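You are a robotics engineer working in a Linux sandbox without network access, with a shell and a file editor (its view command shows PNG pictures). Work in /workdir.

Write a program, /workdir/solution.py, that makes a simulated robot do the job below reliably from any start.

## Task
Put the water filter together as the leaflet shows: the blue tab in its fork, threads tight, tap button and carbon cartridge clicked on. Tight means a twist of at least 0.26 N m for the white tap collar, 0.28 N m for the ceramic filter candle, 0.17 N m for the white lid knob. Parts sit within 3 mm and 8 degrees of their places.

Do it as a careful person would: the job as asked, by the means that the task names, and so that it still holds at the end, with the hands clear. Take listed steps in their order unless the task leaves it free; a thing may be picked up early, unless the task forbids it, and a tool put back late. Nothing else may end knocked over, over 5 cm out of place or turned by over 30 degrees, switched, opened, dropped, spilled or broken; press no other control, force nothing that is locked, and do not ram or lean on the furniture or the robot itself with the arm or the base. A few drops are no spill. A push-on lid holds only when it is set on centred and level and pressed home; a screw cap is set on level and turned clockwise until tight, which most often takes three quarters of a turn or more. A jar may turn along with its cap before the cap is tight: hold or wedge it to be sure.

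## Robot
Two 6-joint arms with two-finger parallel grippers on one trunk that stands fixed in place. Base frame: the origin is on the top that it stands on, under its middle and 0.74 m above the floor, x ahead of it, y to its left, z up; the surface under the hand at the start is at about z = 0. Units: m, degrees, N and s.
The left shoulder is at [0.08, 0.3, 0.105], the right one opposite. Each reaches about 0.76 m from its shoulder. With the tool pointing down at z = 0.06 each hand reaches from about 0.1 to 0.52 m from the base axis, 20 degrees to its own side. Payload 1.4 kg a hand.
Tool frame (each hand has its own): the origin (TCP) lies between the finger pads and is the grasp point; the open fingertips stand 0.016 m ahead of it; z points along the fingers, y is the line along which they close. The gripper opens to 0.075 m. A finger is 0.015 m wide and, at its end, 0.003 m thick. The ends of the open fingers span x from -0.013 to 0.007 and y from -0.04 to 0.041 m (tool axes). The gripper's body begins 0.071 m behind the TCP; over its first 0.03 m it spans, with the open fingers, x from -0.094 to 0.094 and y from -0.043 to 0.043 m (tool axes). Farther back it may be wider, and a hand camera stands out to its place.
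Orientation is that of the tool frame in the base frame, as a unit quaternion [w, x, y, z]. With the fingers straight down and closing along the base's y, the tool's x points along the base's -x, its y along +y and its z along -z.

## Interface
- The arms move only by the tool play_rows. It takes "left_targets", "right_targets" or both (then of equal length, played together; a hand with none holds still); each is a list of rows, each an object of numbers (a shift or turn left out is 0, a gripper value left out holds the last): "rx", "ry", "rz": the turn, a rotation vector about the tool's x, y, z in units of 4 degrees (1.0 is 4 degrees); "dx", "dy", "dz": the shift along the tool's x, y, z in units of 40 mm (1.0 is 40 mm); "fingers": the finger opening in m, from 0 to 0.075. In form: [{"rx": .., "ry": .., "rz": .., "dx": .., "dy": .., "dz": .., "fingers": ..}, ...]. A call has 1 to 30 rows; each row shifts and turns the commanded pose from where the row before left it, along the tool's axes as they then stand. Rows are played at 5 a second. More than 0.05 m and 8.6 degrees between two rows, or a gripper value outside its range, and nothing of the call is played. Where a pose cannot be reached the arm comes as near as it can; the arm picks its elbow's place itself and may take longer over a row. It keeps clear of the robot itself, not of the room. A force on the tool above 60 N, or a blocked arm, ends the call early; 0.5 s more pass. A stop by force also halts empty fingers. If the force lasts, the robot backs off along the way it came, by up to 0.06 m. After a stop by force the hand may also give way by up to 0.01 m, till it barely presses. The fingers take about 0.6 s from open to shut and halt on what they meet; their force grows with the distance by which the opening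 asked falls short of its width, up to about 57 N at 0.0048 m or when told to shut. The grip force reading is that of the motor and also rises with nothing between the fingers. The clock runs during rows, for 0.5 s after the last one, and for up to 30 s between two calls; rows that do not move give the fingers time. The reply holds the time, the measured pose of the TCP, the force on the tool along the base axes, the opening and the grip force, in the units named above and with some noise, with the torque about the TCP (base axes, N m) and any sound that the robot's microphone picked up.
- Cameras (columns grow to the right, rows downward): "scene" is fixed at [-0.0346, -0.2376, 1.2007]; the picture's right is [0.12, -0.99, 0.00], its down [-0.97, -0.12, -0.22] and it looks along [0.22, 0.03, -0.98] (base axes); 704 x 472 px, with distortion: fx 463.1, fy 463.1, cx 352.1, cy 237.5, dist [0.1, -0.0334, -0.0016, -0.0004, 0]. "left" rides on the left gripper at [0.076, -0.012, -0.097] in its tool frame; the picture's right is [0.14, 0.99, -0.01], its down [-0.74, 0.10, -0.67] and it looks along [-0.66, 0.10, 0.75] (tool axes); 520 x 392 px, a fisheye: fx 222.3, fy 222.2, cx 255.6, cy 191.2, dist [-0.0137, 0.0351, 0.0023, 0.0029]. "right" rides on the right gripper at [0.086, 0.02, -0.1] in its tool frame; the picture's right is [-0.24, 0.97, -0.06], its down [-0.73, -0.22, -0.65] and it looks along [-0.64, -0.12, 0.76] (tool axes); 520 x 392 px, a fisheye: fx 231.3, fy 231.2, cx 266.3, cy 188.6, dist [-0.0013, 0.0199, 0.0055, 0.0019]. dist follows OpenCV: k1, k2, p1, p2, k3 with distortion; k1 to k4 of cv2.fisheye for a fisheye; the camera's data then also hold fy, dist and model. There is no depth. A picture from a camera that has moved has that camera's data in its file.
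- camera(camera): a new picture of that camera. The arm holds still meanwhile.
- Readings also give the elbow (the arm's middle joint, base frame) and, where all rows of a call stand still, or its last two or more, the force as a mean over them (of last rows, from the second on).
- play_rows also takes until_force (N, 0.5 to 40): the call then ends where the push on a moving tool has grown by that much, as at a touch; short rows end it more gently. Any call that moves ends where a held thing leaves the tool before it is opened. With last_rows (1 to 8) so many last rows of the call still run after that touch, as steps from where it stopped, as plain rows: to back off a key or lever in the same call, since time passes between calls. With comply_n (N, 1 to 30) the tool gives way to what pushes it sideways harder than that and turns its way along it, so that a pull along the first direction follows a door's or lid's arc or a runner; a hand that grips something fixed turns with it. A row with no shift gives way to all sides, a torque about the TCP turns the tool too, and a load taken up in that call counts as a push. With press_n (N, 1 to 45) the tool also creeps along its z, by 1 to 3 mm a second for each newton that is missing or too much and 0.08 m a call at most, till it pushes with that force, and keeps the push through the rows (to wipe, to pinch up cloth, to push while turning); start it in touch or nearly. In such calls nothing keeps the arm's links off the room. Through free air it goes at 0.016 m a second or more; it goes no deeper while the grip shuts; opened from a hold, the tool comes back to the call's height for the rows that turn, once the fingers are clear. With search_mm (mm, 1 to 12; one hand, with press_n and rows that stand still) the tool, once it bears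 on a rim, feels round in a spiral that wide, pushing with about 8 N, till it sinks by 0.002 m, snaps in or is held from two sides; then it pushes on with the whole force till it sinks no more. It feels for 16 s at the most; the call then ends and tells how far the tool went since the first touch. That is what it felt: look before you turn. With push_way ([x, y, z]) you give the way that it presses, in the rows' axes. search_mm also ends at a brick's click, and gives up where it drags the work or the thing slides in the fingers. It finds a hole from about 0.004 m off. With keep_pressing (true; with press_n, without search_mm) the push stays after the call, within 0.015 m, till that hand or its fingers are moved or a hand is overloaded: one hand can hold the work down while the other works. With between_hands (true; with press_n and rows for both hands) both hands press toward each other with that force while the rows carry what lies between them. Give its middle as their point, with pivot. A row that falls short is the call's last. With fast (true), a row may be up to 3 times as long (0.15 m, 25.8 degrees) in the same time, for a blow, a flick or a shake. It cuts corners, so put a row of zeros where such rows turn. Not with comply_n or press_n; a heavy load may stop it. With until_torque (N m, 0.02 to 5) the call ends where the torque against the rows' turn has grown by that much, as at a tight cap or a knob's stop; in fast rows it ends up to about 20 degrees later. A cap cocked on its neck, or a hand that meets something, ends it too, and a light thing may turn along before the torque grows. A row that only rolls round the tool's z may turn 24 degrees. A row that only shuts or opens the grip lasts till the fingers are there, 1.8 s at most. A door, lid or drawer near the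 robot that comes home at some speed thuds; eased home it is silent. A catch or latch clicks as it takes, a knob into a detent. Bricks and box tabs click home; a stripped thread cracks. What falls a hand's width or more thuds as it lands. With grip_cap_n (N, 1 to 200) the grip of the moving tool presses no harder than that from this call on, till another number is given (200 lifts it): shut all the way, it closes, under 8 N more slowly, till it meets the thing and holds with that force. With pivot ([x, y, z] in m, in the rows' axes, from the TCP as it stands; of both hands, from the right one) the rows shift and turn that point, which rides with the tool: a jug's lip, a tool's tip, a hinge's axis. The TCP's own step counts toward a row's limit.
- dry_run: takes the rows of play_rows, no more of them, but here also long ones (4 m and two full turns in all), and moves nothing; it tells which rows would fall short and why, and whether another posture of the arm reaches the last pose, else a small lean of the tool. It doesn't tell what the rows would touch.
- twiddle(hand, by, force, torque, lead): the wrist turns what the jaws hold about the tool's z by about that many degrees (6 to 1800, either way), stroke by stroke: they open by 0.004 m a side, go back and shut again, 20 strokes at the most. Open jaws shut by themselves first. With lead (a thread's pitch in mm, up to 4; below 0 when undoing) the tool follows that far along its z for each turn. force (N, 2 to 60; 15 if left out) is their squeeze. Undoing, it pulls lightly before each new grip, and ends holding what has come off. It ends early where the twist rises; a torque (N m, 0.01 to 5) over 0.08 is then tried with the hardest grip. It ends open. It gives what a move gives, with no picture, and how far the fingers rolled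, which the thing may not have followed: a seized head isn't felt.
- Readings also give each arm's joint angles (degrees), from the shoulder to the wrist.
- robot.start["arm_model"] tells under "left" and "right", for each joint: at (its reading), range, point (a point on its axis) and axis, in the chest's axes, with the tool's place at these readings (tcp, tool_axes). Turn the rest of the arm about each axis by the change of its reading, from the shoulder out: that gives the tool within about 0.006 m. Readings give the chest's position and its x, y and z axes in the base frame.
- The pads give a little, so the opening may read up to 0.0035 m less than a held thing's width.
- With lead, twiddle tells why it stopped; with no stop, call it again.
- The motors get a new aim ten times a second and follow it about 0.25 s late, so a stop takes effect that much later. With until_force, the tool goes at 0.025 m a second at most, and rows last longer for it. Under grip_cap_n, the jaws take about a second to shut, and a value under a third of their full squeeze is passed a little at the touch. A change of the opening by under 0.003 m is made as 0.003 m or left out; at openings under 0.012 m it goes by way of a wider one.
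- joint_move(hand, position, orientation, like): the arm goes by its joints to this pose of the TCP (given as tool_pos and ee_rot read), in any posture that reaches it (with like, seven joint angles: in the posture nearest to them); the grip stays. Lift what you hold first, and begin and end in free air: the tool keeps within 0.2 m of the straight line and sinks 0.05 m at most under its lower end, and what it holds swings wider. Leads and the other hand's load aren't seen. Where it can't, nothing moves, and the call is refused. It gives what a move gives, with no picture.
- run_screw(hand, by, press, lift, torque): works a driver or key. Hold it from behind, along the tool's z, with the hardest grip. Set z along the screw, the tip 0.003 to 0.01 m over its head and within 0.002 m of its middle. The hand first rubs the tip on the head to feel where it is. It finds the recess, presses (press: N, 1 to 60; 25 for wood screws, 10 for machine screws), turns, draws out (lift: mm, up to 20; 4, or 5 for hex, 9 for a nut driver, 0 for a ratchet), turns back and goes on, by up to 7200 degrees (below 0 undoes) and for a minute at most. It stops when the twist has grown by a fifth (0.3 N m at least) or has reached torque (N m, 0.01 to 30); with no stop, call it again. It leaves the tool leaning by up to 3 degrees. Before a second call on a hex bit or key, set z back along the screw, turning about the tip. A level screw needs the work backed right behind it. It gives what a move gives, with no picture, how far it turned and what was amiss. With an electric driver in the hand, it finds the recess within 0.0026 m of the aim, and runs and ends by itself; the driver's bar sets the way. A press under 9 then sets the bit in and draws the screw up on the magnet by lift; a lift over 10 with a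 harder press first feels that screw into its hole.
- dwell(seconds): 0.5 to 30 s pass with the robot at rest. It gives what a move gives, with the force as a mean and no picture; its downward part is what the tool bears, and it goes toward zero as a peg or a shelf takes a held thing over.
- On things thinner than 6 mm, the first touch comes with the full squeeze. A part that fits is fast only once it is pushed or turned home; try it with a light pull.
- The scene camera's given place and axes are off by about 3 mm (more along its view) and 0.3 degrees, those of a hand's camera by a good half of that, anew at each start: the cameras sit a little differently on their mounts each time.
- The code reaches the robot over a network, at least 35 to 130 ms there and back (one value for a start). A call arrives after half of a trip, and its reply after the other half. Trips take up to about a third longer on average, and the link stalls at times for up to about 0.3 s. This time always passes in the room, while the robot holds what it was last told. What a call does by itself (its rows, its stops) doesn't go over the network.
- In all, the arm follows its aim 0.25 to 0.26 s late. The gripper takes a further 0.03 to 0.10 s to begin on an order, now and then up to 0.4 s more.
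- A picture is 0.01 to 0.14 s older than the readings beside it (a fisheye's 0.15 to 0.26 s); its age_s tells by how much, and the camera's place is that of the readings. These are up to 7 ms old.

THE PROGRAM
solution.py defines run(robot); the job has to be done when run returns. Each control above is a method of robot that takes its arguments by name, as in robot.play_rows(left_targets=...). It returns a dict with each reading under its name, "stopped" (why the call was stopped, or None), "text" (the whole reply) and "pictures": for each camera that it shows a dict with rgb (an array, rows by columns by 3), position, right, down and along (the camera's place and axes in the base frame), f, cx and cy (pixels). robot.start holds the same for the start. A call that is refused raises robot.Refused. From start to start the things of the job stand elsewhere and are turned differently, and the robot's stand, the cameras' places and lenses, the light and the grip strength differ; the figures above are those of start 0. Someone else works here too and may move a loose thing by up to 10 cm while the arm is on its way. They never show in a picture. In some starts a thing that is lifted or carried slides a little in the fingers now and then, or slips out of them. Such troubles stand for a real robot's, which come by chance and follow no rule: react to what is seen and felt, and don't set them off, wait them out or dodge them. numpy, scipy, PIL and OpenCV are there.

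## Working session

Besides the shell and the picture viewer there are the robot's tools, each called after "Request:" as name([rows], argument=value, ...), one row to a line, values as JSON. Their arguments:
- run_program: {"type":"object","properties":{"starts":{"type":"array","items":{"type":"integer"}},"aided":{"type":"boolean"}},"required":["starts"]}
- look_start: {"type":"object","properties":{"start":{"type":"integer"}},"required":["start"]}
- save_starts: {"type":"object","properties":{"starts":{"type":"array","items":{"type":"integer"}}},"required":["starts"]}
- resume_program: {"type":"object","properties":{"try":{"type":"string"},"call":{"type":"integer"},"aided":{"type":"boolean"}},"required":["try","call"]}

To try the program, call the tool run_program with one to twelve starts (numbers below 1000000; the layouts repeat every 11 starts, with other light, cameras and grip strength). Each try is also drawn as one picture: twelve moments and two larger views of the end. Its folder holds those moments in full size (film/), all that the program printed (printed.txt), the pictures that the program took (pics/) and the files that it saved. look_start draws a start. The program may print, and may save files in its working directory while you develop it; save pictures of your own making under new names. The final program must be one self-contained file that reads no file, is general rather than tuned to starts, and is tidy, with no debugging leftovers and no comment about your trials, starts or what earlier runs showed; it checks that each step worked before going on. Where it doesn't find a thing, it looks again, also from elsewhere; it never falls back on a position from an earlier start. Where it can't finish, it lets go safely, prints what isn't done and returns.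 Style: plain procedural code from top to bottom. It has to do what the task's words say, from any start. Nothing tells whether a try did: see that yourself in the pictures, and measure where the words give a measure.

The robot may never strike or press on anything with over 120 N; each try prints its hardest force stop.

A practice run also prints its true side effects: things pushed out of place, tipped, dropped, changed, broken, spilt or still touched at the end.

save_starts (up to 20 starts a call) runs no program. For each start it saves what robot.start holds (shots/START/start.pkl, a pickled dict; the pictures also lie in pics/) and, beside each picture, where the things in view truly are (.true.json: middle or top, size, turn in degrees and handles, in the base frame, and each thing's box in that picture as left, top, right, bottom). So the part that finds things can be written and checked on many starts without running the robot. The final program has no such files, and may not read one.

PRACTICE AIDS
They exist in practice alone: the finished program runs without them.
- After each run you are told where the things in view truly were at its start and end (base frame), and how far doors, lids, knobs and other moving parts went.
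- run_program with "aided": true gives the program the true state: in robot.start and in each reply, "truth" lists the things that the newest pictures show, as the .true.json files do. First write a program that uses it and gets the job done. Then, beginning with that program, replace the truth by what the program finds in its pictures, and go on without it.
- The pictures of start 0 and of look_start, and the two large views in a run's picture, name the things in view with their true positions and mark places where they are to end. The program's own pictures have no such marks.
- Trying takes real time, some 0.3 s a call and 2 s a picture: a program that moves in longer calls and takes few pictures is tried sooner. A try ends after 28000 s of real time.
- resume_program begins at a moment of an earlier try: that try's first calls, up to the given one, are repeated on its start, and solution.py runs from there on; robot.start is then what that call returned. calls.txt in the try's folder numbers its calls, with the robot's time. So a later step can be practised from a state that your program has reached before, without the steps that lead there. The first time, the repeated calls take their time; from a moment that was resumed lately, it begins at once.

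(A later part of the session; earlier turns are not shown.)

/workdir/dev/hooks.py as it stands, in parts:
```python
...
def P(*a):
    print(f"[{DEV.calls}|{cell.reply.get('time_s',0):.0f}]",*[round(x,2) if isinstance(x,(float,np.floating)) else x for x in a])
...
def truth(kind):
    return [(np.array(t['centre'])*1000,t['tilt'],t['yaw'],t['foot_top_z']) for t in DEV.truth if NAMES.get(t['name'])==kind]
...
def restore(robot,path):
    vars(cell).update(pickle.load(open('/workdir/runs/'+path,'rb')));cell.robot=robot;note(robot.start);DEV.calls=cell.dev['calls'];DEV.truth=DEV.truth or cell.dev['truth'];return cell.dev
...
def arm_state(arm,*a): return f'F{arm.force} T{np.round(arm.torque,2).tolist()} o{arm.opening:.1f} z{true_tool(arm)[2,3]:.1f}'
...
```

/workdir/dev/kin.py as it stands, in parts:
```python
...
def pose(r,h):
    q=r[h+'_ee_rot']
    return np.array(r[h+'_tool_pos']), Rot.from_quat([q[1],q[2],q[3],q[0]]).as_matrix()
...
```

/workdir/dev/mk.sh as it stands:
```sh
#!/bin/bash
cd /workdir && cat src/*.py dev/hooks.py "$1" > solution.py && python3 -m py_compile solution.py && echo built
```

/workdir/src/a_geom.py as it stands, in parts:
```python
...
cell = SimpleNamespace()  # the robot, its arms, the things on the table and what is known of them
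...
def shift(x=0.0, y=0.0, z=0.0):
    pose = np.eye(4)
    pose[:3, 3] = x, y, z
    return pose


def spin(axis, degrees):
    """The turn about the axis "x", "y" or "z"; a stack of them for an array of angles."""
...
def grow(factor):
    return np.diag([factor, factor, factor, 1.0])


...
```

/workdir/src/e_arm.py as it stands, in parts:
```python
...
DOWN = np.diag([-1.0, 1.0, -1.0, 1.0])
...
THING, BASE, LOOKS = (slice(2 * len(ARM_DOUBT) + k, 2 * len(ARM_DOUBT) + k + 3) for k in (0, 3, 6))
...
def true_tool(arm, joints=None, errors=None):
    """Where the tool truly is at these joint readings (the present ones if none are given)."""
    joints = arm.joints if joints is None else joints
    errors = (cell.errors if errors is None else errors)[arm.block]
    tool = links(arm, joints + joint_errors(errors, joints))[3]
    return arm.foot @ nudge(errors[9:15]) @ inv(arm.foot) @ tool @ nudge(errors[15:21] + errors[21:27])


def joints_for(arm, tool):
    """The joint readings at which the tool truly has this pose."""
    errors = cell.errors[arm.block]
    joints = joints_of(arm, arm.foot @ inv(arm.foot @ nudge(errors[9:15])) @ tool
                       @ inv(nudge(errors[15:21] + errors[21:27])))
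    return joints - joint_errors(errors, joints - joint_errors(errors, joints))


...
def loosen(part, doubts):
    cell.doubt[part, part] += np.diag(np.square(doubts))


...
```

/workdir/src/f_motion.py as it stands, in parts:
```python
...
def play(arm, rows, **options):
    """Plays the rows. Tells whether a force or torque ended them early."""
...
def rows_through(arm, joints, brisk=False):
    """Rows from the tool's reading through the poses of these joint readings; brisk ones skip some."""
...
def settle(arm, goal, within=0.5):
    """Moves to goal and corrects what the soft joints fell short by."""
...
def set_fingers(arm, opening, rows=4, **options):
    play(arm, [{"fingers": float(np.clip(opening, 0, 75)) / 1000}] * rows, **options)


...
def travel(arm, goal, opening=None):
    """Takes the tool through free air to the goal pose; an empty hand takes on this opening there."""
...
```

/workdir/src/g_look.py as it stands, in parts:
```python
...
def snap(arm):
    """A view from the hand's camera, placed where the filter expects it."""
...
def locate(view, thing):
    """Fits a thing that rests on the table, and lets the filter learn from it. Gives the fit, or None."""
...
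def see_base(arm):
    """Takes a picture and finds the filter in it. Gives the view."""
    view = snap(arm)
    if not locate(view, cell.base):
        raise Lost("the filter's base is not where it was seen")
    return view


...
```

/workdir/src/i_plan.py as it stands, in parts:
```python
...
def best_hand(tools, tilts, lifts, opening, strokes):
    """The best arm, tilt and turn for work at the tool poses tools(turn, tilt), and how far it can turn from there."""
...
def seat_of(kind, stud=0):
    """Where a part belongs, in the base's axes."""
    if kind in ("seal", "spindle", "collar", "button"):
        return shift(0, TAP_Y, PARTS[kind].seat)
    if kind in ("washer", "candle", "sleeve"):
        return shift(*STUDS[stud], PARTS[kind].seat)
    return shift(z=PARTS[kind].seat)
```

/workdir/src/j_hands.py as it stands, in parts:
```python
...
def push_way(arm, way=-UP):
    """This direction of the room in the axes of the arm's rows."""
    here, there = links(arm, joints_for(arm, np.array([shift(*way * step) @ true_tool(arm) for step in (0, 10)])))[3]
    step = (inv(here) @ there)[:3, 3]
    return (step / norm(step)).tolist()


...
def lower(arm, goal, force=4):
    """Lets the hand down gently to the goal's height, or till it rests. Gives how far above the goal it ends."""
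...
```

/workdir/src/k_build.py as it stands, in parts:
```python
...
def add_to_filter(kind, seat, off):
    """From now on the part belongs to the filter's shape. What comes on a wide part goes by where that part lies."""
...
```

```bash
cd /workdir; cut -c1-190 runs/027_start7/printed.txt | grep -v "check_hold\|press [a-z]* [34] \|first touch" | head -70
```

```text
[5|10] survey {'lid': (1, 0.4, 0.45, [(86.8, (view) -> None missing []
[5|10] === STEP 6 ('deck', 0)
[5|10] next_carry deck [390.8 197.6 108.9] -> (deck[457. -28.   0.] plan(left w0 t28 80>80 sFalse m34) None)
[16|47] calibrate left -> None base est [392.8 202.5   0.1] -110.8 size 0.967 true [366. 205.  61.] tilt 0 yaw -110.0 [-0.002, 0.124]
[18|50] go_above deck[457. -25.   1.] plan(left w0 t28 80>80 sFalse m34) -> True
[20|54] grip left deck 57 0 -> None F[ 0.7 -0.8  0.9] T[-0.09, 0.07, -0.01] o15.6 z39.1
[29|63] align plan(left w0 t28 80>80 sFalse m34) [  0.    0.  112.9] 20.1 -> [392.  201.7 148.8] off [ 0.3 -0.3 20.5] lean 0.0
[31|69] lower left [392.  201.7 148.8] -> 5.7 F[-1.4  1.5  4.5] T[-0.45, -0.06, 0.0] o15.6 z154.5
[41|78] align plan(left w0 t28 80>80 sFalse m34) [  0.    0.  112.9] 20.1 -> [392.2 201.9 148.9] off [-0.1 -0.2 20.7] lean 0.4
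[43|83] lower left [392.2 201.9 148.9] -> 6.2 F[0.1 0.6 3.7] T[-0.23, 0.07, 0.0] o15.6 z155.1
[58|98] align plan(left w0 t28 80>80 sFalse m34) [  0.    0.  112.9] 20.1 -> [392.7 202.3 148.8] off [ 0.4 -0.1 20.3] lean 0.1
[60|103] lower left [392.7 202.3 148.8] -> 5.8 F[-1.9  1.3  3.1] T[-0.26, -0.1, 0.0] o15.6 z154.5
deck: the deck does not go into its place
[71|119] survey (deck) -> None missing []
[77|141] lower left [459.4 -59.2  34.8] -> 5.4 F[0.8 0.1 3.1] T[-0.28, -0.02, -0.01] o15.6 z40.2
[80|143] set_down left [460.  -60.    0.9] 0.0 -> None
[80|143] next_carry deck [391.  197.9 110.2] -> (deck[461. -59.   1.] plan(left w0 t32 90>90 sFalse m34) None)
[83|148] go_above deck[461. -59.   1.] plan(left w0 t32 90>90 sFalse m34) -> True
[86|153] grip left deck 57 0 -> None F[ 0.4  0.2 -0.1] T[-0.1, 0.08, 0.0] o15.6 z38.3
[93|160] align plan(left w0 t32 90>90 sFalse m34) [  0.    0.  112.9] 20.2 -> [391.5 201.1 148.4] off [-0.4 -0.  19.7] lean 0.1
[95|166] lower left [391.5 201.1 148.4] -> 6.2 F[-1.6  0.8  3.4] T[-0.18, 0.02, 0.03] o15.6 z154.5
[110|180] align plan(left w0 t32 90>90 sFalse m34) [  0.    0.  112.9] 20.2 -> [391.1 199.5 148.3] off [-0.5 -0.3 19.8] lean 0.2
[112|185] lower left [391.1 199.5 148.3] -> 5.9 F[-1.7  1.5  4.1] T[-0.27, -0.1, -0.03] o15.6 z154.3
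[122|194] align plan(left w0 t32 90>90 sFalse m34) [  0.    0.  112.9] 20.2 -> [390.9 198.7 148.3] off [ 0.   0.4 19.8] lean 0.2
[124|199] lower left [390.9 198.7 148.3] -> 3.9 F[-3.1  1.1  4.6] T[-0.15, -0.39, 0.0] o15.6 z152.2
[128|204] seat_check left deck [  0.    0.  112.9] -> [ 0.7 -0.6 -0.3  1.1  0.2  1.4]
[128|204] base est [390.9 198.2   0.8] -109.9 size 0.969 true [366. 202.  61.] tilt 0 yaw -109.0 [-0.002, 0.124] [(array([388., 190., 130.]), 0, -109.0, [0.108, 0.152])]
[128|204] KEPT s7.pkl
[128|204] === STEP 7 ('washer', 0)
[128|204] next_carry washer [419.1 164.7 129. ] -> (washer[335.  17.   1.] plan(left w0 t24 -50>90 sFalse m23) None)
[132|210] go_above washer[332.  18.   0.] plan(left w0 t24 -50>90 sFalse m23) -> True
[137|216] lower left [331.6  18.9  17.5] 3 -> -0.5 F[-0.9  0.9  1.5] T[-0.08, 0.04, -0.03] o48.3 z17.0
[138|219] grip left washer 8 0 -> None F[-0.8  0.7  4. ] T[-0.01, 0.01, -0.02] o30.0 z16.8
[143|225] align plan(left w0 t24 -50>90 sFalse m23) [ 22.6  39.1 132.2] 23.9 -> [418.7 164.9 146.5] off [ 0.2  0.1 24.1] lean 0.6
[144|229] lower left [418.7 164.9 146.5] -> -0.6 F[ 2.3 -1.   1.9] T[-0.01, 0.0, 0.0] o31.5 z145.9
[147|232] seat_check left washer [ 22.6  39.1 132.2] -> [-0.2  0.1 -0.1  0.9 -0.1 -0. ]
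[147|232] base est [391.3 197.5   1.1] -110.2 size 0.964 true [366. 202.  61.] tilt 0 yaw -109.0 [-0.002, 0.124] [(array([228., 446.,   0.]), 0, 98.0, [-0.002, 0.003]), (array([ 457., -215.,
[147|232] KEPT s8.pkl
[147|232] === STEP 8 ('washer', 1)
[147|232] next_carry washer [406.4 238.4 128.6] -> (washer[226. 440.   1.] plan(left w0 t24 -10>100 sFalse m22) None)
[151|238] go_above washer[230. 445.  -0.] plan(left w0 t24 -10>100 sFalse m22) -> True
[156|244] lower left [228.9 445.2  16.7] 3 -> 0.5 F[-0.1 -0.2  0.8] T[-0.02, -0.02, 0.02] o48.3 z17.1
[157|247] grip left washer 8 0 -> None F[ 0.1 -0.   1.2] T[-0.03, 0.04, 0.05] o30.4 z16.9
[169|259] align plan(left w0 t24 -10>100 sFalse m22) [-45.2   0.  132.2] 23.9 -> [404.6 238.1 146. ] off [ 0.2 -0.2 24.6] lean 0.3
[170|263] lower left [404.6 238.1 146. ] -> 0.0 F[ 2.1 -0.1  1.5] T[0.02, 0.01, -0.02] o31.2 z146.1
[173|265] seat_check left washer [-45.2   0.  132.2] -> [ 0.8  0.5 -0.1  0.6  0.1 -0. ]
[173|265] base est [390.6 196.4  -0.3] -109.8 size 0.969 true [366. 202.  61.] tilt 0 yaw -109.0 [-0.002, 0.124] [(array([406., 241., 130.]), 0, 97.0, [0.128, 0.133]), (array([ 457., -215., 
[173|265] KEPT s9.pkl
[173|265] === STEP 9 ('washer', 2)
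[173|265] next_carry washer [347.5 188.6 127.8] -> (washer[ 456. -218.   -0.] plan(right w0 t40 10>170 sFalse m21) None)
[184|284] calibrate right -> None base est [390.9 196.8  -0.6] -109.8 size 0.969 true [366. 202.  61.] tilt 0 yaw -109.0 [-0.002, 0.124]
[186|287] go_above washer[ 457. -216.   -1.] plan(right w0 t40 10>170 sFalse m21) -> True
[189|292] lower right [ 451.8 -216.6   15. ] 3 -> -1.4 F[-4.6 -0.9  7.2] T[0.04, 0.0, 0.02] o49.0 z13.6
washer: the fingers missed the washer
[198|312] survey (washer) -> None missing []
[198|312] next_carry washer [347.7 189.  127. ] -> (washer[ 457. -219.   -1.] plan(right w0 t40 10>170 sFalse m21) None)
[201|326] go_above washer[ 457. -216.   -1.] plan(right w0 t40 10>170 sFalse m21) -> True
[204|330] lower right [ 451.9 -217.1   15. ] 3 -> -1.1 F[-3.7 -0.3  7.4] T[-0.17, -0.02, -0.07] o50.2 z13.8
[205|336] grip right washer 8 0 -> None F[-4.9 -0.8  9.7] T[-0.02, 0.1, 0.02] o30.8 z14.0
[214|345] align plan(right w0 t40 10>170 sFalse m21) [ 22.6 -39.1 132.2] 23.8 -> [344.9 184.7 143.9] off [ 0.5  0.1 26.1] lean 0.4
[215|349] lower right [344.9 184.7 143.9] -> -0.8 F[1.7 2.9 2.8] T[-0.03, 0.05, -0.01] o31.5 z143.1
[218|352] seat_check right washer [ 22.6 -39.1 132.2] -> [ 0.2  0.3 -0.5  2.3  8.   0. ]
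[218|352] base est [391.7 197.3  -1.3] -110.1 size 0.970 true [366. 202.  61.] tilt 0 yaw -109.0 [-0.002, 0.124] [(array([408., 242., 130.]), 0, 97.0, [0.128, 0.133]), (array([350., 193., 13
[218|352] KEPT s10.pkl
[218|352] next_carry candle [419.8 163.7 132.6] -> (candle[166. 175.  17.] plan(left w0 t62 12>150 s120.0 m30) None)
[221|363] go_above candle[166. 177.  17.] plan(left w0 t62 12>150 s120.0 m30) -> True
[223|367] grip left candle 40 0 -> None F[-0.   0.1 -0.1] T[0.04, 0.0, 0.02] o36.1 z23.3
[234|380] align plan(left w0 t62 12>150 s120.0 m30) [ 22.6  39.1 138. ] 18.2 -> [415.3 161.4 189.9] off [-0.5  0.2 17.6] lean 0.0
[236|385] lower left [415.3 161.4 189.9] -> 10.0 F[-0.1 -2.   3.8] T[-0.04, 0.14, -0.06] o36.1 z199.9
[238|404] lower left [415.3 161.4 189.9] -> 9.5 F[-0.7  0.4  3.6] T[-0.06, 0.01, 0.02] o36.1 z199.5
```

```bash
cd /workdir; cat > exp/e22.py <<'E'
def state(arm,tag):
    v=snap(arm);t=[x for x in truth('candle') if x[0][2]>100]
    P(tag,t,'deck',truth('deck'),arm_state(arm));return v
def experiment(robot):
    restore(robot,'027_start7/p4.pkl');arm=cell.arms[0];seat=seat_of('candle',0)
    add_to_filter('candle',seat@shift(z=5),np.zeros(6));loosen(BASE,(4,4,3))
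    locate(state(arm,'start'),cell.base)
    def tips(turn,tilt,height=0):
        return cell.base.pose@seat@shift(z=92.8+height)@grow(1/cell.size)@spin('z',turn)@spin('y',-tilt)@DOWN@shift(-6.5,0,-16)
    arm,tilt,turn,_=best_hand(lambda a,b:tips(a,b,8),(20,28,36,44,52),(0,20),6,False)
    travel(arm,tips(turn,tilt,20));see_base(arm)
    set_fingers(arm,0,2,grip_cap_n=10)
    R=8
    settle(arm,shift(R)@tips(turn,tilt,12),0.4)
    lower(arm,tips(turn,tilt),5)
    for force,r,n,revs in((6,9.5,10,1),(6,9.5,10,1),(10,10.5,10,1),(10,10.5,6,1),(14,11,10,1)):
        a=np.arange(1,n*revs+1)*-2*np.pi/n
        here=true_tool(arm);c=tips(turn,tilt);c[2,3]=here[2,3]
        poses=np.array([shift(r*np.cos(x),r*np.sin(x))@c for x in a])
        rows=rows_through(arm,joints_for(arm,poses))
        for k in range(2):
            play(arm,rows[k*n//2:(k+1)*n//2],press_n=force,push_way=push_way(arm),keep_pressing=True)
            state(arm,f'F{force} r{r} n{n} at {(true_tool(arm)-c)[:3,3]}')
E
dev/mk.sh exp/e22.py
```

```text
built
```

Request:
resume_program(try="027_start7", call=270, aided=true)

```text
start 7: the program ran to its end; ended at 491 s after 29 calls; force stops 0; side effects: filter candle1 is still touched; picture: runs/028_start7/film.png
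truly, at the start (base frame, m): filter base middle [0.366, 0.205, 0.061], turned -110.0 degrees; red tap seal middle [0.138, 0.043, 0.0], turned -23.0 degrees; tap spindle middle [0.492, 0.26, 0.028], turned 59.0 degrees; mineral stone cartridge middle [0.135, 0.426, 0.017], turned -68.0 degrees; candle deck middle [0.456, -0.036, 0.02], turned -99.0 degrees; black rubber washer middle [0.228, 0.446, 0.0], turned 98.0 degrees; blue mesh sleeve middle [0.394, 0.592, 0.032], turned 59.0 degrees; black rubber washer middle [0.457, -0.215, 0.0], turned 81.0 degrees; blue mesh sleeve middle [0.267, -0.164, 0.032], turned -127.0 degrees; black rubber washer middle [0.336, 0.021, 0.0], turned -161.0 degrees; blue mesh sleeve middle [0.189, -0.253, 0.032], turned -16.0 degrees; clear upper tank middle [0.491, 0.39, 0.055], turned -95.0 degrees; blue filter lid middle [0.689, 0.572, 0.021], turned -67.0 degrees; white tap collar middle [0.308, 0.3, 0.008], turned -58.0 degrees; blue tap button middle [0.167, 0.339, 0.007], turned 124.0 degrees; black carbon cartridge middle [0.259, 0.62, 0.012], turned -8.0 degrees
truly, at the end (base frame, m): filter base middle [0.371, 0.194, 0.063], turned -105.0 degrees; red tap seal middle [0.138, 0.043, 0.0], turned -23.0 degrees; tap spindle middle [0.492, 0.26, 0.028], turned 59.0 degrees; mineral stone cartridge middle [0.135, 0.426, 0.017], turned -68.0 degrees; candle deck middle [0.396, 0.184, 0.132], turned -104.0 degrees; black rubber washer middle [0.41, 0.237, 0.132], turned 101.0 degrees; blue mesh sleeve middle [0.394, 0.592, 0.032], turned 59.0 degrees; black rubber washer middle [0.356, 0.184, 0.133], turned 138.0 degrees; blue mesh sleeve middle [0.267, -0.164, 0.032], turned -127.0 degrees; black rubber washer middle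 [0.431, 0.164, 0.131], turned -128.0 degrees; blue mesh sleeve middle [0.189, -0.253, 0.032], turned -16.0 degrees; clear upper tank middle [0.491, 0.39, 0.055], turned -95.0 degrees; blue filter lid middle [0.689, 0.572, 0.021], turned -67.0 degrees; white tap collar middle [0.308, 0.3, 0.008], turned -58.0 degrees; blue tap button middle [0.167, 0.339, 0.007], turned 124.0 degrees; black carbon cartridge middle [0.259, 0.62, 0.012], turned -8.0 degrees
[271|458] start [] deck [(array([393., 185., 130.]), 0, -106.0, [0.108, 0.152])] F[ 0.5 -1.   0.6] T[0.0, 0.01, -0.01] o49.0 z225.5
[271|458] best_hand fn (20 28 36 44 52) (0 20) 6 False -> (left 36 90.0 0.0)
[278|472] press left 5 8 -> 3.9 F[-1.2  0.1  5.8] T[0.01, 0.06, -0.03] o0.0 z247.1
[279|474] press left 5 6 -> -0.2 F[-4.2  0.8  6.5] T[-0.02, 0.0, 0.01] o0.0 z247.3
[279|474] lower left [422.4 164.7 239.1] 5 -> 8.2 F[-4.2  0.8  6.5] T[-0.02, 0.0, 0.01] o0.0 z247.3
[281|475] F6 r9.5 n10 at [ 3.4 -2.6  0.5] [] deck [(array([391., 184., 130.]), 0, -106.0, [0.108, 0.152])] F[ 4.  -1.3  2.7] T[-0.01, -0.06, 0.02] o0.0 z247.8
[283|477] F6 r9.5 n10 at [13.9 -4.  -0.3] [] deck [(array([396., 183., 133.]), 2, -106.0, [0.108, 0.159])] F[-5.7  2.  11.2] T[-0.07, 0.0, -0.02] o0.0 z247.1
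[285|479] F6 r9.5 n10 at [ 2.5 -1.4  0.6] [] deck [(array([391., 185., 130.]), 0, -105.0, [0.108, 0.152])] F[ 3.5 -1.9  3.6] T[-0.01, -0.08, 0.04] o0.0 z247.7
[287|481] F6 r9.5 n10 at [ 7.9 -0.4 -1.1] [] deck [(array([394., 185., 131.]), 0, -105.0, [0.108, 0.153])] F[-5.9  2.1 13.1] T[-0.09, 0.05, -0.02] o0.0 z245.9
[289|482] F10 r10.5 n10 at [ 3.1 -0.9  1.5] [] deck [(array([392., 185., 130.]), 0, -105.0, [0.108, 0.152])] F[ 4.3 -1.6  5.1] T[-0.01, -0.1, 0.06] o0.0 z247.5
[291|484] F10 r10.5 n10 at [15.7 -3.   0.6] [] deck [(array([398., 183., 134.]), 2, -105.0, [0.108, 0.16])] F[-5.6  1.6 16. ] T[-0.04, 0.0, -0.02] o0.0 z246.5
[293|486] F10 r10.5 n6 at [1.9 0.5 0.7] [] deck [(array([391., 185., 130.]), 0, -105.0, [0.108, 0.152])] F[ 6.  -3.1  5. ] T[0.01, -0.03, 0.06] o0.0 z247.2
[295|487] F10 r10.5 n6 at [ 8.2  0.2 -2.6] [] deck [(array([393., 185., 131.]), 0, -105.0, [0.108, 0.153])] F[-7.2  1.9 16.7] T[-0.09, -0.01, -0.01] o0.0 z243.9
[297|489] F14 r11 n10 at [3.7 0.3 2.7] [] deck [(array([393., 185., 130.]), 0, -105.0, [0.108, 0.152])] F[ 2.5 -1.7  9.3] T[0.01, -0.06, -0.01] o0.0 z246.5
[299|491] F14 r11 n10 at [12.7 -1.3 -2.1] [] deck [(array([396., 184., 132.]), 1, -104.0, [0.108, 0.157])] F[-6.3  0.8 18.4] T[-0.12, 0.01, -0.02] o0.0 z241.8
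real 519 cpu 3 {'camera': [12, 8, 0], 'play_rows': [5, 5, 12], 'play_rows+press': [12, 54, 21]}
```

```bash
cd /workdir && ls && wc -l src/*.py && cat src/a_geom.py src/b_bodies.py
```

```text
__pycache__
dev
exp
old
pics
runs
shots
solution.py
src
start0
   85 src/a_geom.py
  121 src/b_bodies.py
  171 src/c_vision.py
   70 src/d_shapes.py
  117 src/e_arm.py
  178 src/f_motion.py
  137 src/g_look.py
  241 src/h_scene.py
  172 src/i_plan.py
  117 src/j_hands.py
  171 src/k_build.py
   67 src/z_run.py
 1647 total
"""Puts the water filter together in the leaflet's order. Lengths are in mm, angles in degrees."""
from types import SimpleNamespace

import cv2
import numpy as np
from numpy.linalg import inv
from scipy import ndimage
from scipy.spatial import ConvexHull
from scipy.spatial.transform import Rotation

UP = np.array([0.0, 0.0, 1.0])
cell = SimpleNamespace()  # the robot, its arms, the things on the table and what is known of them


class Trouble(Exception):
    """A step did not work out."""


class Lost(Trouble):
    """A thing is not where it was last seen."""


# ---------------------------------------------------------------- poses
# A pose is a 4 x 4 matrix. A thing's pose also holds its size against the shapes given below.

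def shift(x=0.0, y=0.0, z=0.0):
    pose = np.eye(4)
    pose[:3, 3] = x, y, z
    return pose


def spin(axis, degrees):
    """The turn about the axis "x", "y" or "z"; a stack of them for an array of angles."""
    i, j = {"x": (1, 2), "y": (2, 0), "z": (0, 1)}[axis]
    pose = np.tile(np.eye(4), np.shape(degrees) + (1, 1))
    pose[..., i, i] = pose[..., j, j] = np.cos(np.radians(degrees))
    pose[..., j, i] = np.sin(np.radians(degrees))
    pose[..., i, j] = -pose[..., j, i]
    return pose


def nudge(offset):
    """The pose with this shift (first three values) and rotation vector (last three)."""
    pose = shift(*offset[:3])
    pose[:3, :3] = cv2.Rodrigues(np.radians(np.array(offset[3:6], float)))[0]
    return pose


def offset_of(pose):
    return np.r_[pose[:3, 3], Rotation.from_matrix(pose[:3, :3]).as_rotvec(degrees=True)]


def grow(factor):
    return np.diag([factor, factor, factor, 1.0])


def size_of(pose):
    return norm(pose[:3, 0])


def apply(pose, points):
    return np.asarray(points, float) @ np.swapaxes(pose[..., :3, :3], -1, -2) + (
        pose[:3, 3] if pose.ndim == 2 else pose[..., None, :3, 3])


def norm(vectors):
    return np.linalg.norm(vectors, axis=-1)


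def wrap(degrees):
    return (degrees + 180.0) % 360.0 - 180.0


def bearing(vector):
    return np.degrees(np.arctan2(vector[..., 1], vector[..., 0]))


def lean(pose):
    return np.degrees(np.arccos(np.clip(pose[2, 2] / size_of(pose), -1, 1)))


def slopes_of(function, values):
    """The derivatives of the function by each of the values, along the last axis."""
    here = function(values)
    return np.stack([function(values + 1e-3 * step) - here for step in np.eye(len(values))], -1) * 1e3


# ---------------------------------------------------------------- shapes: lists of bodies

FAR = 60.0  # distances to a shape are known up to this
PITCH = 2.0  # of the table's map
MAP = np.stack(np.meshgrid(np.arange(-80, 800, PITCH), np.arange(-860, 920, PITCH), 0.0, indexing="ij"), -1)[:, :, 0]


def circle(radius, height, count):
    angles = np.arange(count) * 2 * np.pi / count
    return np.stack([radius * np.cos(angles), radius * np.sin(angles), np.full(count, float(height))], 1)


def lathe(profile, x=0.0, y=0.0, clear=False):
    """A body of revolution. profile: corners (radius, height, weight of that edge), clockwise from the top."""
    corners = np.array(profile, float)
    (radius, top), bottom = corners[:, :2].max(0), corners[:, 1].min()
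    grid = np.zeros((int((top - bottom + 2 * FAR) * 5) + 2, int((radius + FAR) * 5) + 2), np.uint8)
    cv2.fillPoly(grid, [np.round((corners[:, :2] + (0, FAR - bottom)) * 5).astype(np.int32)], 1)
    outside, within = (cv2.distanceTransform(mask, cv2.DIST_L2, 5) for mask in (1 - grid, grid))
    return {"corners": corners, "grid": (outside - np.maximum(within - 1, 0)) / 5, "pose": shift(x, y), "clear": clear,
            "low": np.array([-radius, -radius, bottom]), "high": np.array([radius, radius, top]),
            "points": np.concatenate([circle(r, z, 20) for r, z, _ in corners])}


def post(x, y, radius, top, bottom=0.0):
    return lathe([(0, top, 0), (radius, top, 1), (radius, bottom, 1), (0, bottom, 0)], x, y)


def hull(corners, weight=1.0):
    """A convex body with these corners; its sharp edges count with this weight."""
    corners = np.array(corners, float)
    body = ConvexHull(corners)
    lines = [corners[np.delete(face, k)] for i, face in enumerate(body.simplices)
             for k, j in enumerate(body.neighbors[i])
             if j > i and weight and body.equations[i, :3] @ body.equations[j, :3] < 0.9]
    return {"planes": np.unique(body.equations.round(5), axis=0), "lines": lines, "weight": weight, "points": corners,
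            "pose": np.eye(4), "clear": False, "low": corners.min(0), "high": corners.max(0)}


def box(xs, ys, zs, weight=1.0):
    return hull([(x, y, z) for x in xs for y in ys for z in zs], weight)


def heap(area, height, slope=0.0):
    """A body of this height that covers an area of the table's map, and leans away from the robot by this slope."""
    pose = np.eye(4)
    pose[0, 2] = slope
    return {"map": cv2.distanceTransform(np.uint8(~area), cv2.DIST_L2, 5) * PITCH, "pose": pose, "clear": True,
            "low": MAP[0, 0] - 20 * UP, "high": MAP[-1, -1] + height * UP}


def placed(shape, pose):
    return [dict(body, pose=pose @ body["pose"]) for body in shape]


def distances(shape, points, most=FAR):
    """How far each point lies outside the shape, up to most."""
    flat = points.reshape(-1, 3)
    nearest = np.full(len(flat), most)
    for body in shape:
        size = size_of(body["pose"])
        middle = apply(body["pose"], (body["low"] + body["high"]) / 2)
        near = np.flatnonzero(np.abs(flat[:, 1] - middle[1]) < size * norm(body["high"] - body["low"]) / 2 + most)
        local = apply(inv(body["pose"]), flat[near])
        within = np.all((local > body["low"] - most) & (local < body["high"] + most), -1)
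        near, local = near[within], local[within]
        if "planes" in body:
            found = (local @ body["planes"][:, :3].T + body["planes"][:, 3]).max(1)
        elif "map" in body:
            cells = ((local[:, :2] - body["low"][:2]) / PITCH + 0.5).astype(int).clip(0, np.array(body["map"].shape) - 1)
            found = np.maximum(body["map"][cells[:, 0], cells[:, 1]], local[:, 2] - body["high"][2])
        else:
            column = np.minimum(np.hypot(local[:, 0], local[:, 1]), body["high"][0] + FAR) * 5 + 0.5
            found = body["grid"][((local[:, 2] - body["low"][2] + FAR) * 5 + 0.5).astype(int), column.astype(int)]
        nearest[near] = np.minimum(nearest[near], found * size)
    return nearest.reshape(points.shape[:-1])


def body_outline(body, eye, spacing):
    """Pieces of a body's edges and flanks as seen from eye: each its points, directions and weight."""
    lines = [(a, b, body["weight"]) for a, b in body.get("lines", [])]
    corners = body.get("corners", np.zeros((0, 3)))
    facing = np.arctan2(eye[1], eye[0])
    for (r, z, weight), (r2, z2, _) in zip(corners, np.roll(corners, -1, 0)):
        if r > 0 and weight > 0:
            count = int(np.clip(2 * np.pi * r / spacing, 10, 120))
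            a = facing + np.arange(count) * 2 * np.pi / count
            yield (np.stack([r * np.cos(a), r * np.sin(a), z + 0 * a], 1),
                   np.stack([-np.sin(a), np.cos(a), 0 * a], 1), weight)
        if z - z2 > 0.5 and max(r, r2) > 0:
            cosine = (r + (r2 - r) * (eye[2] - z) / (z2 - z)) / max(np.hypot(*eye[:2]), 1e-6)
            for a in (facing + np.arccos(cosine) * side for side in (1, -1) if abs(cosine) < 1):
                out = np.array([np.cos(a), np.sin(a), 0.0])
                lines.append((r * out + z * UP, r2 * out + z2 * UP, 1.0))
    for a, b, weight in lines:
        count = int(norm(b - a) / spacing + 0.3)
        yield (a + (np.arange(count)[:, None] + 0.5) / max(count, 1) * (b - a),
               np.tile((b - a) / norm(b - a), (count, 1)), weight)


def outline(shape, eye, pitch):
    """Points on the shape's edges and flanks, pitch apart as seen from eye, with directions and weights."""
    points, ways, weights = [], [], []
    for body in shape:
        local = apply(inv(body["pose"]), eye)
        for piece, way, weight in body_outline(body, local, pitch * norm(local - (body["low"] + body["high"]) / 2)):
            points.append(apply(body["pose"], piece))
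            ways.append(way @ body["pose"][:3, :3].T)
            weights.append(np.full(len(piece), float(weight)))
    return np.concatenate(points), np.concatenate(ways), np.concatenate(weights)


def hidden(screen, points, eye, length=330):
    """Which points the screen, a shape, hides from eye."""
    length = min(norm(points - eye).max(initial=0) - 25, length)
    steps = np.r_[0.7, 1.3, np.arange(2.0, 30.0, 1.4), np.arange(30.0, length, 3.0)]
    rays = (eye - points) / norm(eye - points)[:, None]
    along = points[:, None] + rays[:, None] * steps[:, None]
    return (distances([body for body in screen if not body["clear"]], along, 0.0) < -0.15).any(1)
```

```bash
cd /workdir && cat src/c_vision.py src/d_shapes.py
```

```text
# ---------------------------------------------------------------- pictures and edge fitting

def to_pixels(view, points):
    """Pixels of points that are given in the camera's axes."""
    k = view.dist
    x, y, z = points[..., 0], points[..., 1], points[..., 2]
    if view.model == "fisheye":
        r = np.hypot(x, y) + 1e-12
        a = np.minimum(np.arctan2(r, z), 1.5)
        gain = a * (1 + a ** 2 * (k[0] + a ** 2 * (k[1] + a ** 2 * (k[2] + a ** 2 * k[3])))) / r
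        u, v = x * gain, y * gain
    else:
        x, y = x / z, y / z
        r2 = np.minimum(x * x + y * y, 2.0)
        gain = 1 + r2 * (k[0] + r2 * (k[1] + r2 * k[4]))
        u = x * gain + 2 * k[2] * x * y + k[3] * (r2 + 2 * x * x)
        v = y * gain + k[2] * (r2 + 2 * y * y) + 2 * k[3] * x * y
    return np.stack([view.f * u + view.cx, view.fy * v + view.cy], -1)


def sample(image, pixels):
    flat = pixels.reshape(-1, pixels.shape[-2], 2).astype(np.float32)
    return cv2.remap(image, flat, None, cv2.INTER_LINEAR).reshape(pixels.shape[:-1] + image.shape[2:])


def camera_pose(picture):
    pose = shift(*np.array(picture["position"]) * 1000)
    axes = np.array([picture["right"], picture["down"], picture["along"]]).T
    pose[:3, :3] = Rotation.from_matrix(axes).as_matrix()
    return pose


def gradients(image):
    """The edges' power at each pixel, and that power as a vector at twice their angle."""
    smooth = cv2.GaussianBlur(image, (0, 0), 1.0)
    gx, gy = (cv2.Sobel(smooth, -1, *order, scale=0.125) for order in ((1, 0), (0, 1)))
    return (gx * gx + gy * gy).sum(2), np.stack([(gx * gx - gy * gy).sum(2), 2 * (gx * gy).sum(2)], -1)


def edge_field(image, valid, noise):
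    power, doubled = gradients(image)
    return (doubled * (valid / (power + (3 * noise) ** 2))[..., None]).astype(np.float32)


def prepare(picture):
    """A view: the picture with its camera's pose, its valid area and its edge directions."""
    view = SimpleNamespace(**{key: picture[key] for key in ("f", "fy", "cx", "cy", "dist", "model")})
    view.pose = camera_pose(picture)
    rgb = picture["rgb"].astype(np.float32)
    view.valid = np.ones(rgb.shape[:2], np.uint8)
    if view.model == "fisheye":
        v, u = np.indices(view.valid.shape)
        radius = np.hypot(u - view.cx, v - view.cy)
        lit = cv2.blur(rgb.max(2), (3, 3)) > 25
        view.valid = (radius < np.percentile(radius[lit], 99.9) - 5).astype(np.uint8)
    view.valid[:3] = view.valid[-3:] = view.valid[:, :3] = view.valid[:, -3:] = 0
    view.rgb = rgb / np.percentile(rgb[view.valid > 0], 85, axis=0).astype(np.float32)
    grey = view.rgb.mean(2, keepdims=True)
    view.image = np.concatenate([grey, view.rgb - grey], 2)
    view.noise = max(float(np.sqrt(np.percentile(gradients(view.image)[0][view.valid > 0], 35))), 0.002)
    view.field = edge_field(view.image, view.valid, view.noise)
    return view


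def visible_edges(view, shape, pose, screen):
    """The shape's edges that are hidden neither by itself nor by the screen."""
    points, ways, weights = outline(shape, apply(inv(pose), view.pose[:3, 3]), 3.5 / view.f)
    seen = ~hidden(placed(shape, pose) + screen, apply(pose, points), view.pose[:3, 3])
    return points[seen], ways[seen], weights[seen]


def project(view, pose, points, ways):
    """Pixels of these edge points and the edges' normals there."""
    frame = inv(view.pose) @ pose
    pixels = to_pixels(view, apply(frame, points))
    along = to_pixels(view, apply(frame, points + ways * 0.1)) - pixels
    along /= norm(along)[:, None] + 1e-12
    return pixels, np.stack([-along[:, 1], along[:, 0]], 1)


def edge_scores(field, pixels, normals, weights):
    """How well edges at these pixels (last axis but one) agree with the picture: 0 by chance, 1 at best."""
    doubled = np.stack([normals[:, 0] ** 2 - normals[:, 1] ** 2, 2 * normals[:, 0] * normals[:, 1]], 1)
    found = sample(field, pixels).reshape(pixels.shape[:-2] + (-1,))
    return found @ (doubled * weights[:, None]).ravel() / (weights.sum() + 1e-9)


def agreement(view, edges, pose):
    """How well those of the edges that lie in the picture agree with it."""
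    if not len(edges[0]):
        return 0.0
    pixels, normals = project(view, pose, *edges[:2])
    return float(edge_scores(view.field, pixels[None], normals, edges[2] * sample(view.valid, pixels[None])[0])[0])


def edge_offsets(view, pixels, normals, reach):
    """For each point, how far along its normal the picture's edge lies, and how clear that edge is."""
    across = np.arange(-reach - 1.5, reach + 1.51, 0.25)
    along = np.stack([normals[:, 1], -normals[:, 0]], 1)
    strip = sum(sample(view.image, (pixels + along * t)[:, None] + normals[:, None] * across[:, None])
                for t in (-1.5, -0.5, 0.5, 1.5)) / 4
    slope = norm(ndimage.gaussian_filter1d(strip, 2.4, axis=1, order=1, mode="nearest")) * 4
    clear = slope ** 2 / (slope ** 2 + (4 * view.noise) ** 2)
    peak = (slope >= np.roll(slope, 1, 1)) & (slope > np.roll(slope, -1, 1)) & (np.abs(across) <= reach)
    merit = peak * np.sqrt(slope) * clear * np.exp(-0.5 * (across / (0.6 * reach)) ** 2)
    rows, best = np.arange(len(pixels)), np.clip(merit.argmax(1), 1, len(across) - 2)
    low, mid, high = slope[rows, best - 1], slope[rows, best], slope[rows, best + 1]
    offsets = across[best] + 0.125 * np.clip((high - low) / (2 * mid - low - high + 1e-12), -1, 1)
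    return offsets, clear[rows, best] * peak[rows, best] * (sample(view.valid, pixels[None])[0] > 0)


def pixel_slopes(view, pose, spread, values, points):
    frame = inv(view.pose) @ pose
    return slopes_of(lambda v: to_pixels(view, apply(frame @ nudge(spread @ v), points)), values)


def refine(view, edges, pose, spread, values, reaches):
    """Draws the edges onto the picture's edges, starting from these values."""
    points, ways, weights = edges
    for reach in reaches:
        pixels, normals = project(view, pose @ nudge(spread @ values), points, ways)
        offsets, clear = edge_offsets(view, pixels, normals, reach)
        slopes = np.einsum("ni,nik->nk", normals, pixel_slopes(view, pose, spread, values, points))
        step = np.zeros(len(values))
        for width in (1.0, 0.5, 0.3, 0.3):
            trust = clear * weights / (1 + ((offsets - slopes @ step) / (width * reach)) ** 2) ** 2
            trust *= 3 / (1 + trust.sum() / 60)
            information = slopes.T @ (slopes * trust[:, None]) + np.eye(len(values))
            step = np.linalg.solve(information, slopes.T @ (trust * offsets) - values)
        values = values + step
    found = pose @ nudge(spread @ values)
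    return SimpleNamespace(pose=found, values=values, doubt=inv(information), score=agreement(view, edges, found))


def match(view, edges, pose, spread):
    """The best fit of the edges near pose. spread turns values of 0 +- 1 into offsets in the pose's axes."""
    points, ways, weights = edges
    count = spread.shape[1]
    pixels, normals = project(view, pose, points, ways)
    some = np.flatnonzero(sample(view.valid, pixels[None])[0] > 0) if len(points) else []
    if len(some) < 12:
        return SimpleNamespace(pose=pose, values=np.zeros(count), doubt=np.eye(count), score=0.0)
    some = some[::len(some) // 200 + 1]
    rng = np.random.default_rng(0)
    slopes = pixel_slopes(view, pose, spread, np.zeros(count), points[some]).reshape(-1, count)
    metric = np.linalg.cholesky(slopes.T @ slopes / len(some) + 1e-6 * np.eye(count))
    guesses = rng.normal(size=(int(np.clip(25 * (metric ** 2).sum(), 300, 8000)), count)) * 1.3
    for blur, keep in ((2.5, 60), (2.0, 40), (1.2, 25), (0.5, 5)):
        moved = pixels[some] + (guesses @ slopes.T).reshape(len(guesses), -1, 2)
        field = cv2.GaussianBlur(view.field, (0, 0), blur)
        merit = edge_scores(field, moved, normals[some], weights[some]) - 0.003 * (guesses ** 2).sum(1)
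        guesses, best = guesses[np.argsort(-merit)], []
        while len(guesses) and len(best) < keep:
            best.append(guesses[0])
            guesses = guesses[norm((guesses - guesses[0]) @ metric) > max(blur, 1.5)]
        scatter = np.linalg.cholesky(inv(2 * np.eye(count) + metric @ metric.T * (1.2 / blur) ** 2))
        guesses = np.concatenate([best, np.repeat(best, 40, 0) + rng.normal(size=(len(best) * 40, count)) @ scatter.T])
    fits = [refine(view, edges, pose, spread, values, (4, 3, 2.5, 2, 1.5)) for values in best]
    return max(fits, key=lambda found: found.score - 0.004 * found.values @ found.values)


def fit(view, shape, pose, spread, screen):
    """Fits the shape to the view; once more with fresh edges if it lay far from pose."""
    spread = np.diag(spread) if np.ndim(spread) == 1 else spread
    found = match(view, visible_edges(view, shape, pose, screen), pose, spread)
    edges = visible_edges(view, shape, found.pose, screen)
    if found.score > 0.1 and len(edges[0]) > 12:
        found = refine(view, edges, pose, spread, found.values, (3, 2, 1.5, 1.5))
    return found


# ---------------------------------------------------------------- the parts and the gripper

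TAP_Y = -124.4
STUDS = [(45.2 * np.cos(a), 45.2 * np.sin(a)) for a in np.radians([60, 180, 300])]
TAP = [lathe([(5.3, 88.7, 1), (10.4, 88.7, 1), (10.4, 71.5, 0.5), (14.7, 71.5, 1), (14.7, 38, 1), (4.5, 38, 0),
              (4.5, 22, 0.5), (0, 22, 0), (0, 50, 0), (5.3, 50, 0)], 0, TAP_Y)]
SHAPES = {
    "base": [lathe([(0, 44.9, 0), (28.2, 44.9, 0.5), (28.2, 51.3, 1), (32, 51.3, 0.5), (32, 44.9, 1), (84.1, 44.9, 1),
                    (88.2, 0, 1), (0, 0, 0)]),
             lathe([(81.5, 120.3, 0), (83.8, 120.3, 1), (83.8, 44.9, 0), (81.5, 44.9, 0)], clear=True),
             box((-9, 9), (-111, -83), (44, 62), 0), box((83.4, 103.2), (-16.5, 16.5), (102.5, 116.9)),
             box((89.6, 103.2), (12, 16.5), (116.9, 127.5)), box((89.6, 103.2), (-16.5, -12), (116.9, 127.5))] + TAP,
    "spindle": [lathe([(0, 60.2, 0), (3.6, 60.2, 1), (4.8, 58.6, 0.5), (4.8, 38, 0.5), (9.3, 38, 1), (9.3, 35.5, 0.5),
                       (4.8, 35.5, 0), (4.8, 1, 1), (0, 0, 0)])],
    "seal": [lathe([(10.8, 4.6, 1), (14.9, 4.6, 1), (14.9, 0, 1), (10.8, 0, 1)])],
    "collar": [lathe([(5.2, 20.3, 1), (15.8, 20.3, 1), (15.8, 0, 1), (10.8, 0, 0), (10.8, 16, 0), (5.2, 16, 0)])],
    "button": [lathe([(0, 18, 0), (7, 17, 0), (13.4, 14.6, 1), (13.4, 0, 1), (0, 0, 0)])],
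    "mineral": [lathe([(0, 39.3, 0), (11, 39.3, 0), (12.4, 38, 1), (12.4, 30.6, 0.5), (27.3, 30.6, 1), (27.3, 26.2, 1),
                       (27.3, 4.9, 1), (27.3, 0, 1), (0, 0, 0)])],
    "carbon": [lathe([(0, 29.6, 0), (24.5, 29.6, 0), (26.8, 28.4, 1), (26.8, 4.9, 1), (27.2, 0, 1), (0, 0, 0)])],
    "deck": [lathe([(0, 44.1, 0), (8.4, 44.1, 1), (8.4, 18.4, 1), (79.9, 18.4, 1), (79.9, 12.3, 0.5), (87, 12.3, 1),
                    (87, 7.4, 1), (80, 7.4, 0), (80, 0, 0), (0, 0, 0)]),
             box((86, 111.2), (-10.8, 10.8), (9.5, 12))] + [post(x, y, 5, 37.7, 18.4) for x, y in STUDS],
    "washer": [lathe([(5.9, 4.5, 1), (16.8, 4.5, 1), (16.8, 0, 1), (5.9, 0, 1)])],
    "candle": [lathe([(0, 92.8, 0), (14, 92.8, 1), (14, 78.3, 1), (18.7, 72.5, 0), (18.7, 15.7, 1),
                      (18.7, 0, 1), (5.3, 0, 1), (5.3, 14, 0), (0, 14, 0)])],
    "sleeve": [lathe([(20.2, 69, 1), (22.9, 69, 1), (22.9, 62.3, 1), (22.9, 6, 1), (22.9, 0, 1), (20.2, 0, 0)])],
    "tank": [lathe([(81.3, 116.4, 0), (83.4, 116.4, 1), (83.4, 0, 1), (81.3, 0, 0)], clear=True)],
    "lid": [lathe([(0, 46.5, 0), (2, 46.5, 1), (3, 45.5, 0), (3, 35.1, 1), (11.5, 35.1, 1), (11.5, 20.4, 1),
                   (86.8, 11.9, 1), (86.8, 6.9, 1), (80, 6.9, 0), (80, 0, 0), (0, 0, 0)])],
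    "knob": [lathe([(0, 28.5, 0), (10, 27.3, 0), (17.3, 24.8, 1), (17.3, 17.6, 0.5), (11.7, 17.6, 0), (11.7, 0, 1),
                    (0, 0, 0)])],
}
FINGER_RIDGE = np.array([(-45.5, 1.7, -31.2), (-4.9, -0.5, 13.2), (6.5, 0.0, 15.4), (7.0, 2.2, 14.8),
                         (7.0, 7.15, -12.4), (7.0, 21.2, -46.0)])


def gripper_shape(opening):
    tip = [(-7, 0.3, 16.5), (8, 0.3, 16.5), (-7, 3, 16.5), (8, 3, 16.5),
           (-31, 0.3, -12), (8, 0.3, -12), (-31, 8.5, -12), (8, 8.5, -12)]
    root = tip[4:] + [(-58, 0.5, -38), (-95, 1, -50), (-95, 25, -50), (8, 25, -50),
                      (-95, 1, -72), (8, 1, -72), (-95, 25, -72), (8, 25, -72)]
    fingers = [hull([(x, side * (y + opening / 2), z) for x, y, z in corners], 0)
               for side in (1, -1) for corners in (tip, root)]
    return fingers + [box((-96, 13), (-52, 52), (-97, -62), 0), box((-76, -12), (-33, 33), (-200, -97), 0)]


def gripper_balls(opening, camera):
    """Balls (x, y, z, radius) that outline the hand."""
    balls = []
    for z in (15, 10, 4, -3, -11, -20, -29, -39, -50, -62):
        back, thick = np.interp(z, (-50, -39, 0, 15), (-94, -53, -18, -5)), np.interp(z, (-50, -12, 15), (25, 7, 3))
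        for x in np.linspace(back, 7, int((7 - back) / (6 - z / 7)) + 2):
            balls += [(x, side * (opening / 2 + y), z, 0) for side in (1, -1) for y in (0, thick)[x not in (back, 7):]]
    balls += [(x, y, -80, 19) for x in (-79, -54, -29, -4) for y in (-35, -12, 12, 35)]
    balls += [(-44, 0, z, 33) for z in (-115, -140, -165)]
    return np.array(balls + [(x, camera[1], -105, 10) for x in (15, 35, 55)] + [(*camera + (7, 0, -8), 24)])


def finger_edges(opening):
    points, ways = [], []
    for side in (1, -1):
        ridge = (FINGER_RIDGE + (0, opening / 2, 0)) * (1, side, 1)
        for a, b in zip(ridge, ridge[1:]):
            count = int(norm(b - a) / 3 + 0.6)
            points += [a + (b - a) * (k + 0.5) / count for k in range(count)]
            ways += [(b - a) / norm(b - a)] * count
    return np.array(points), np.array(ways), np.ones(len(points))
```

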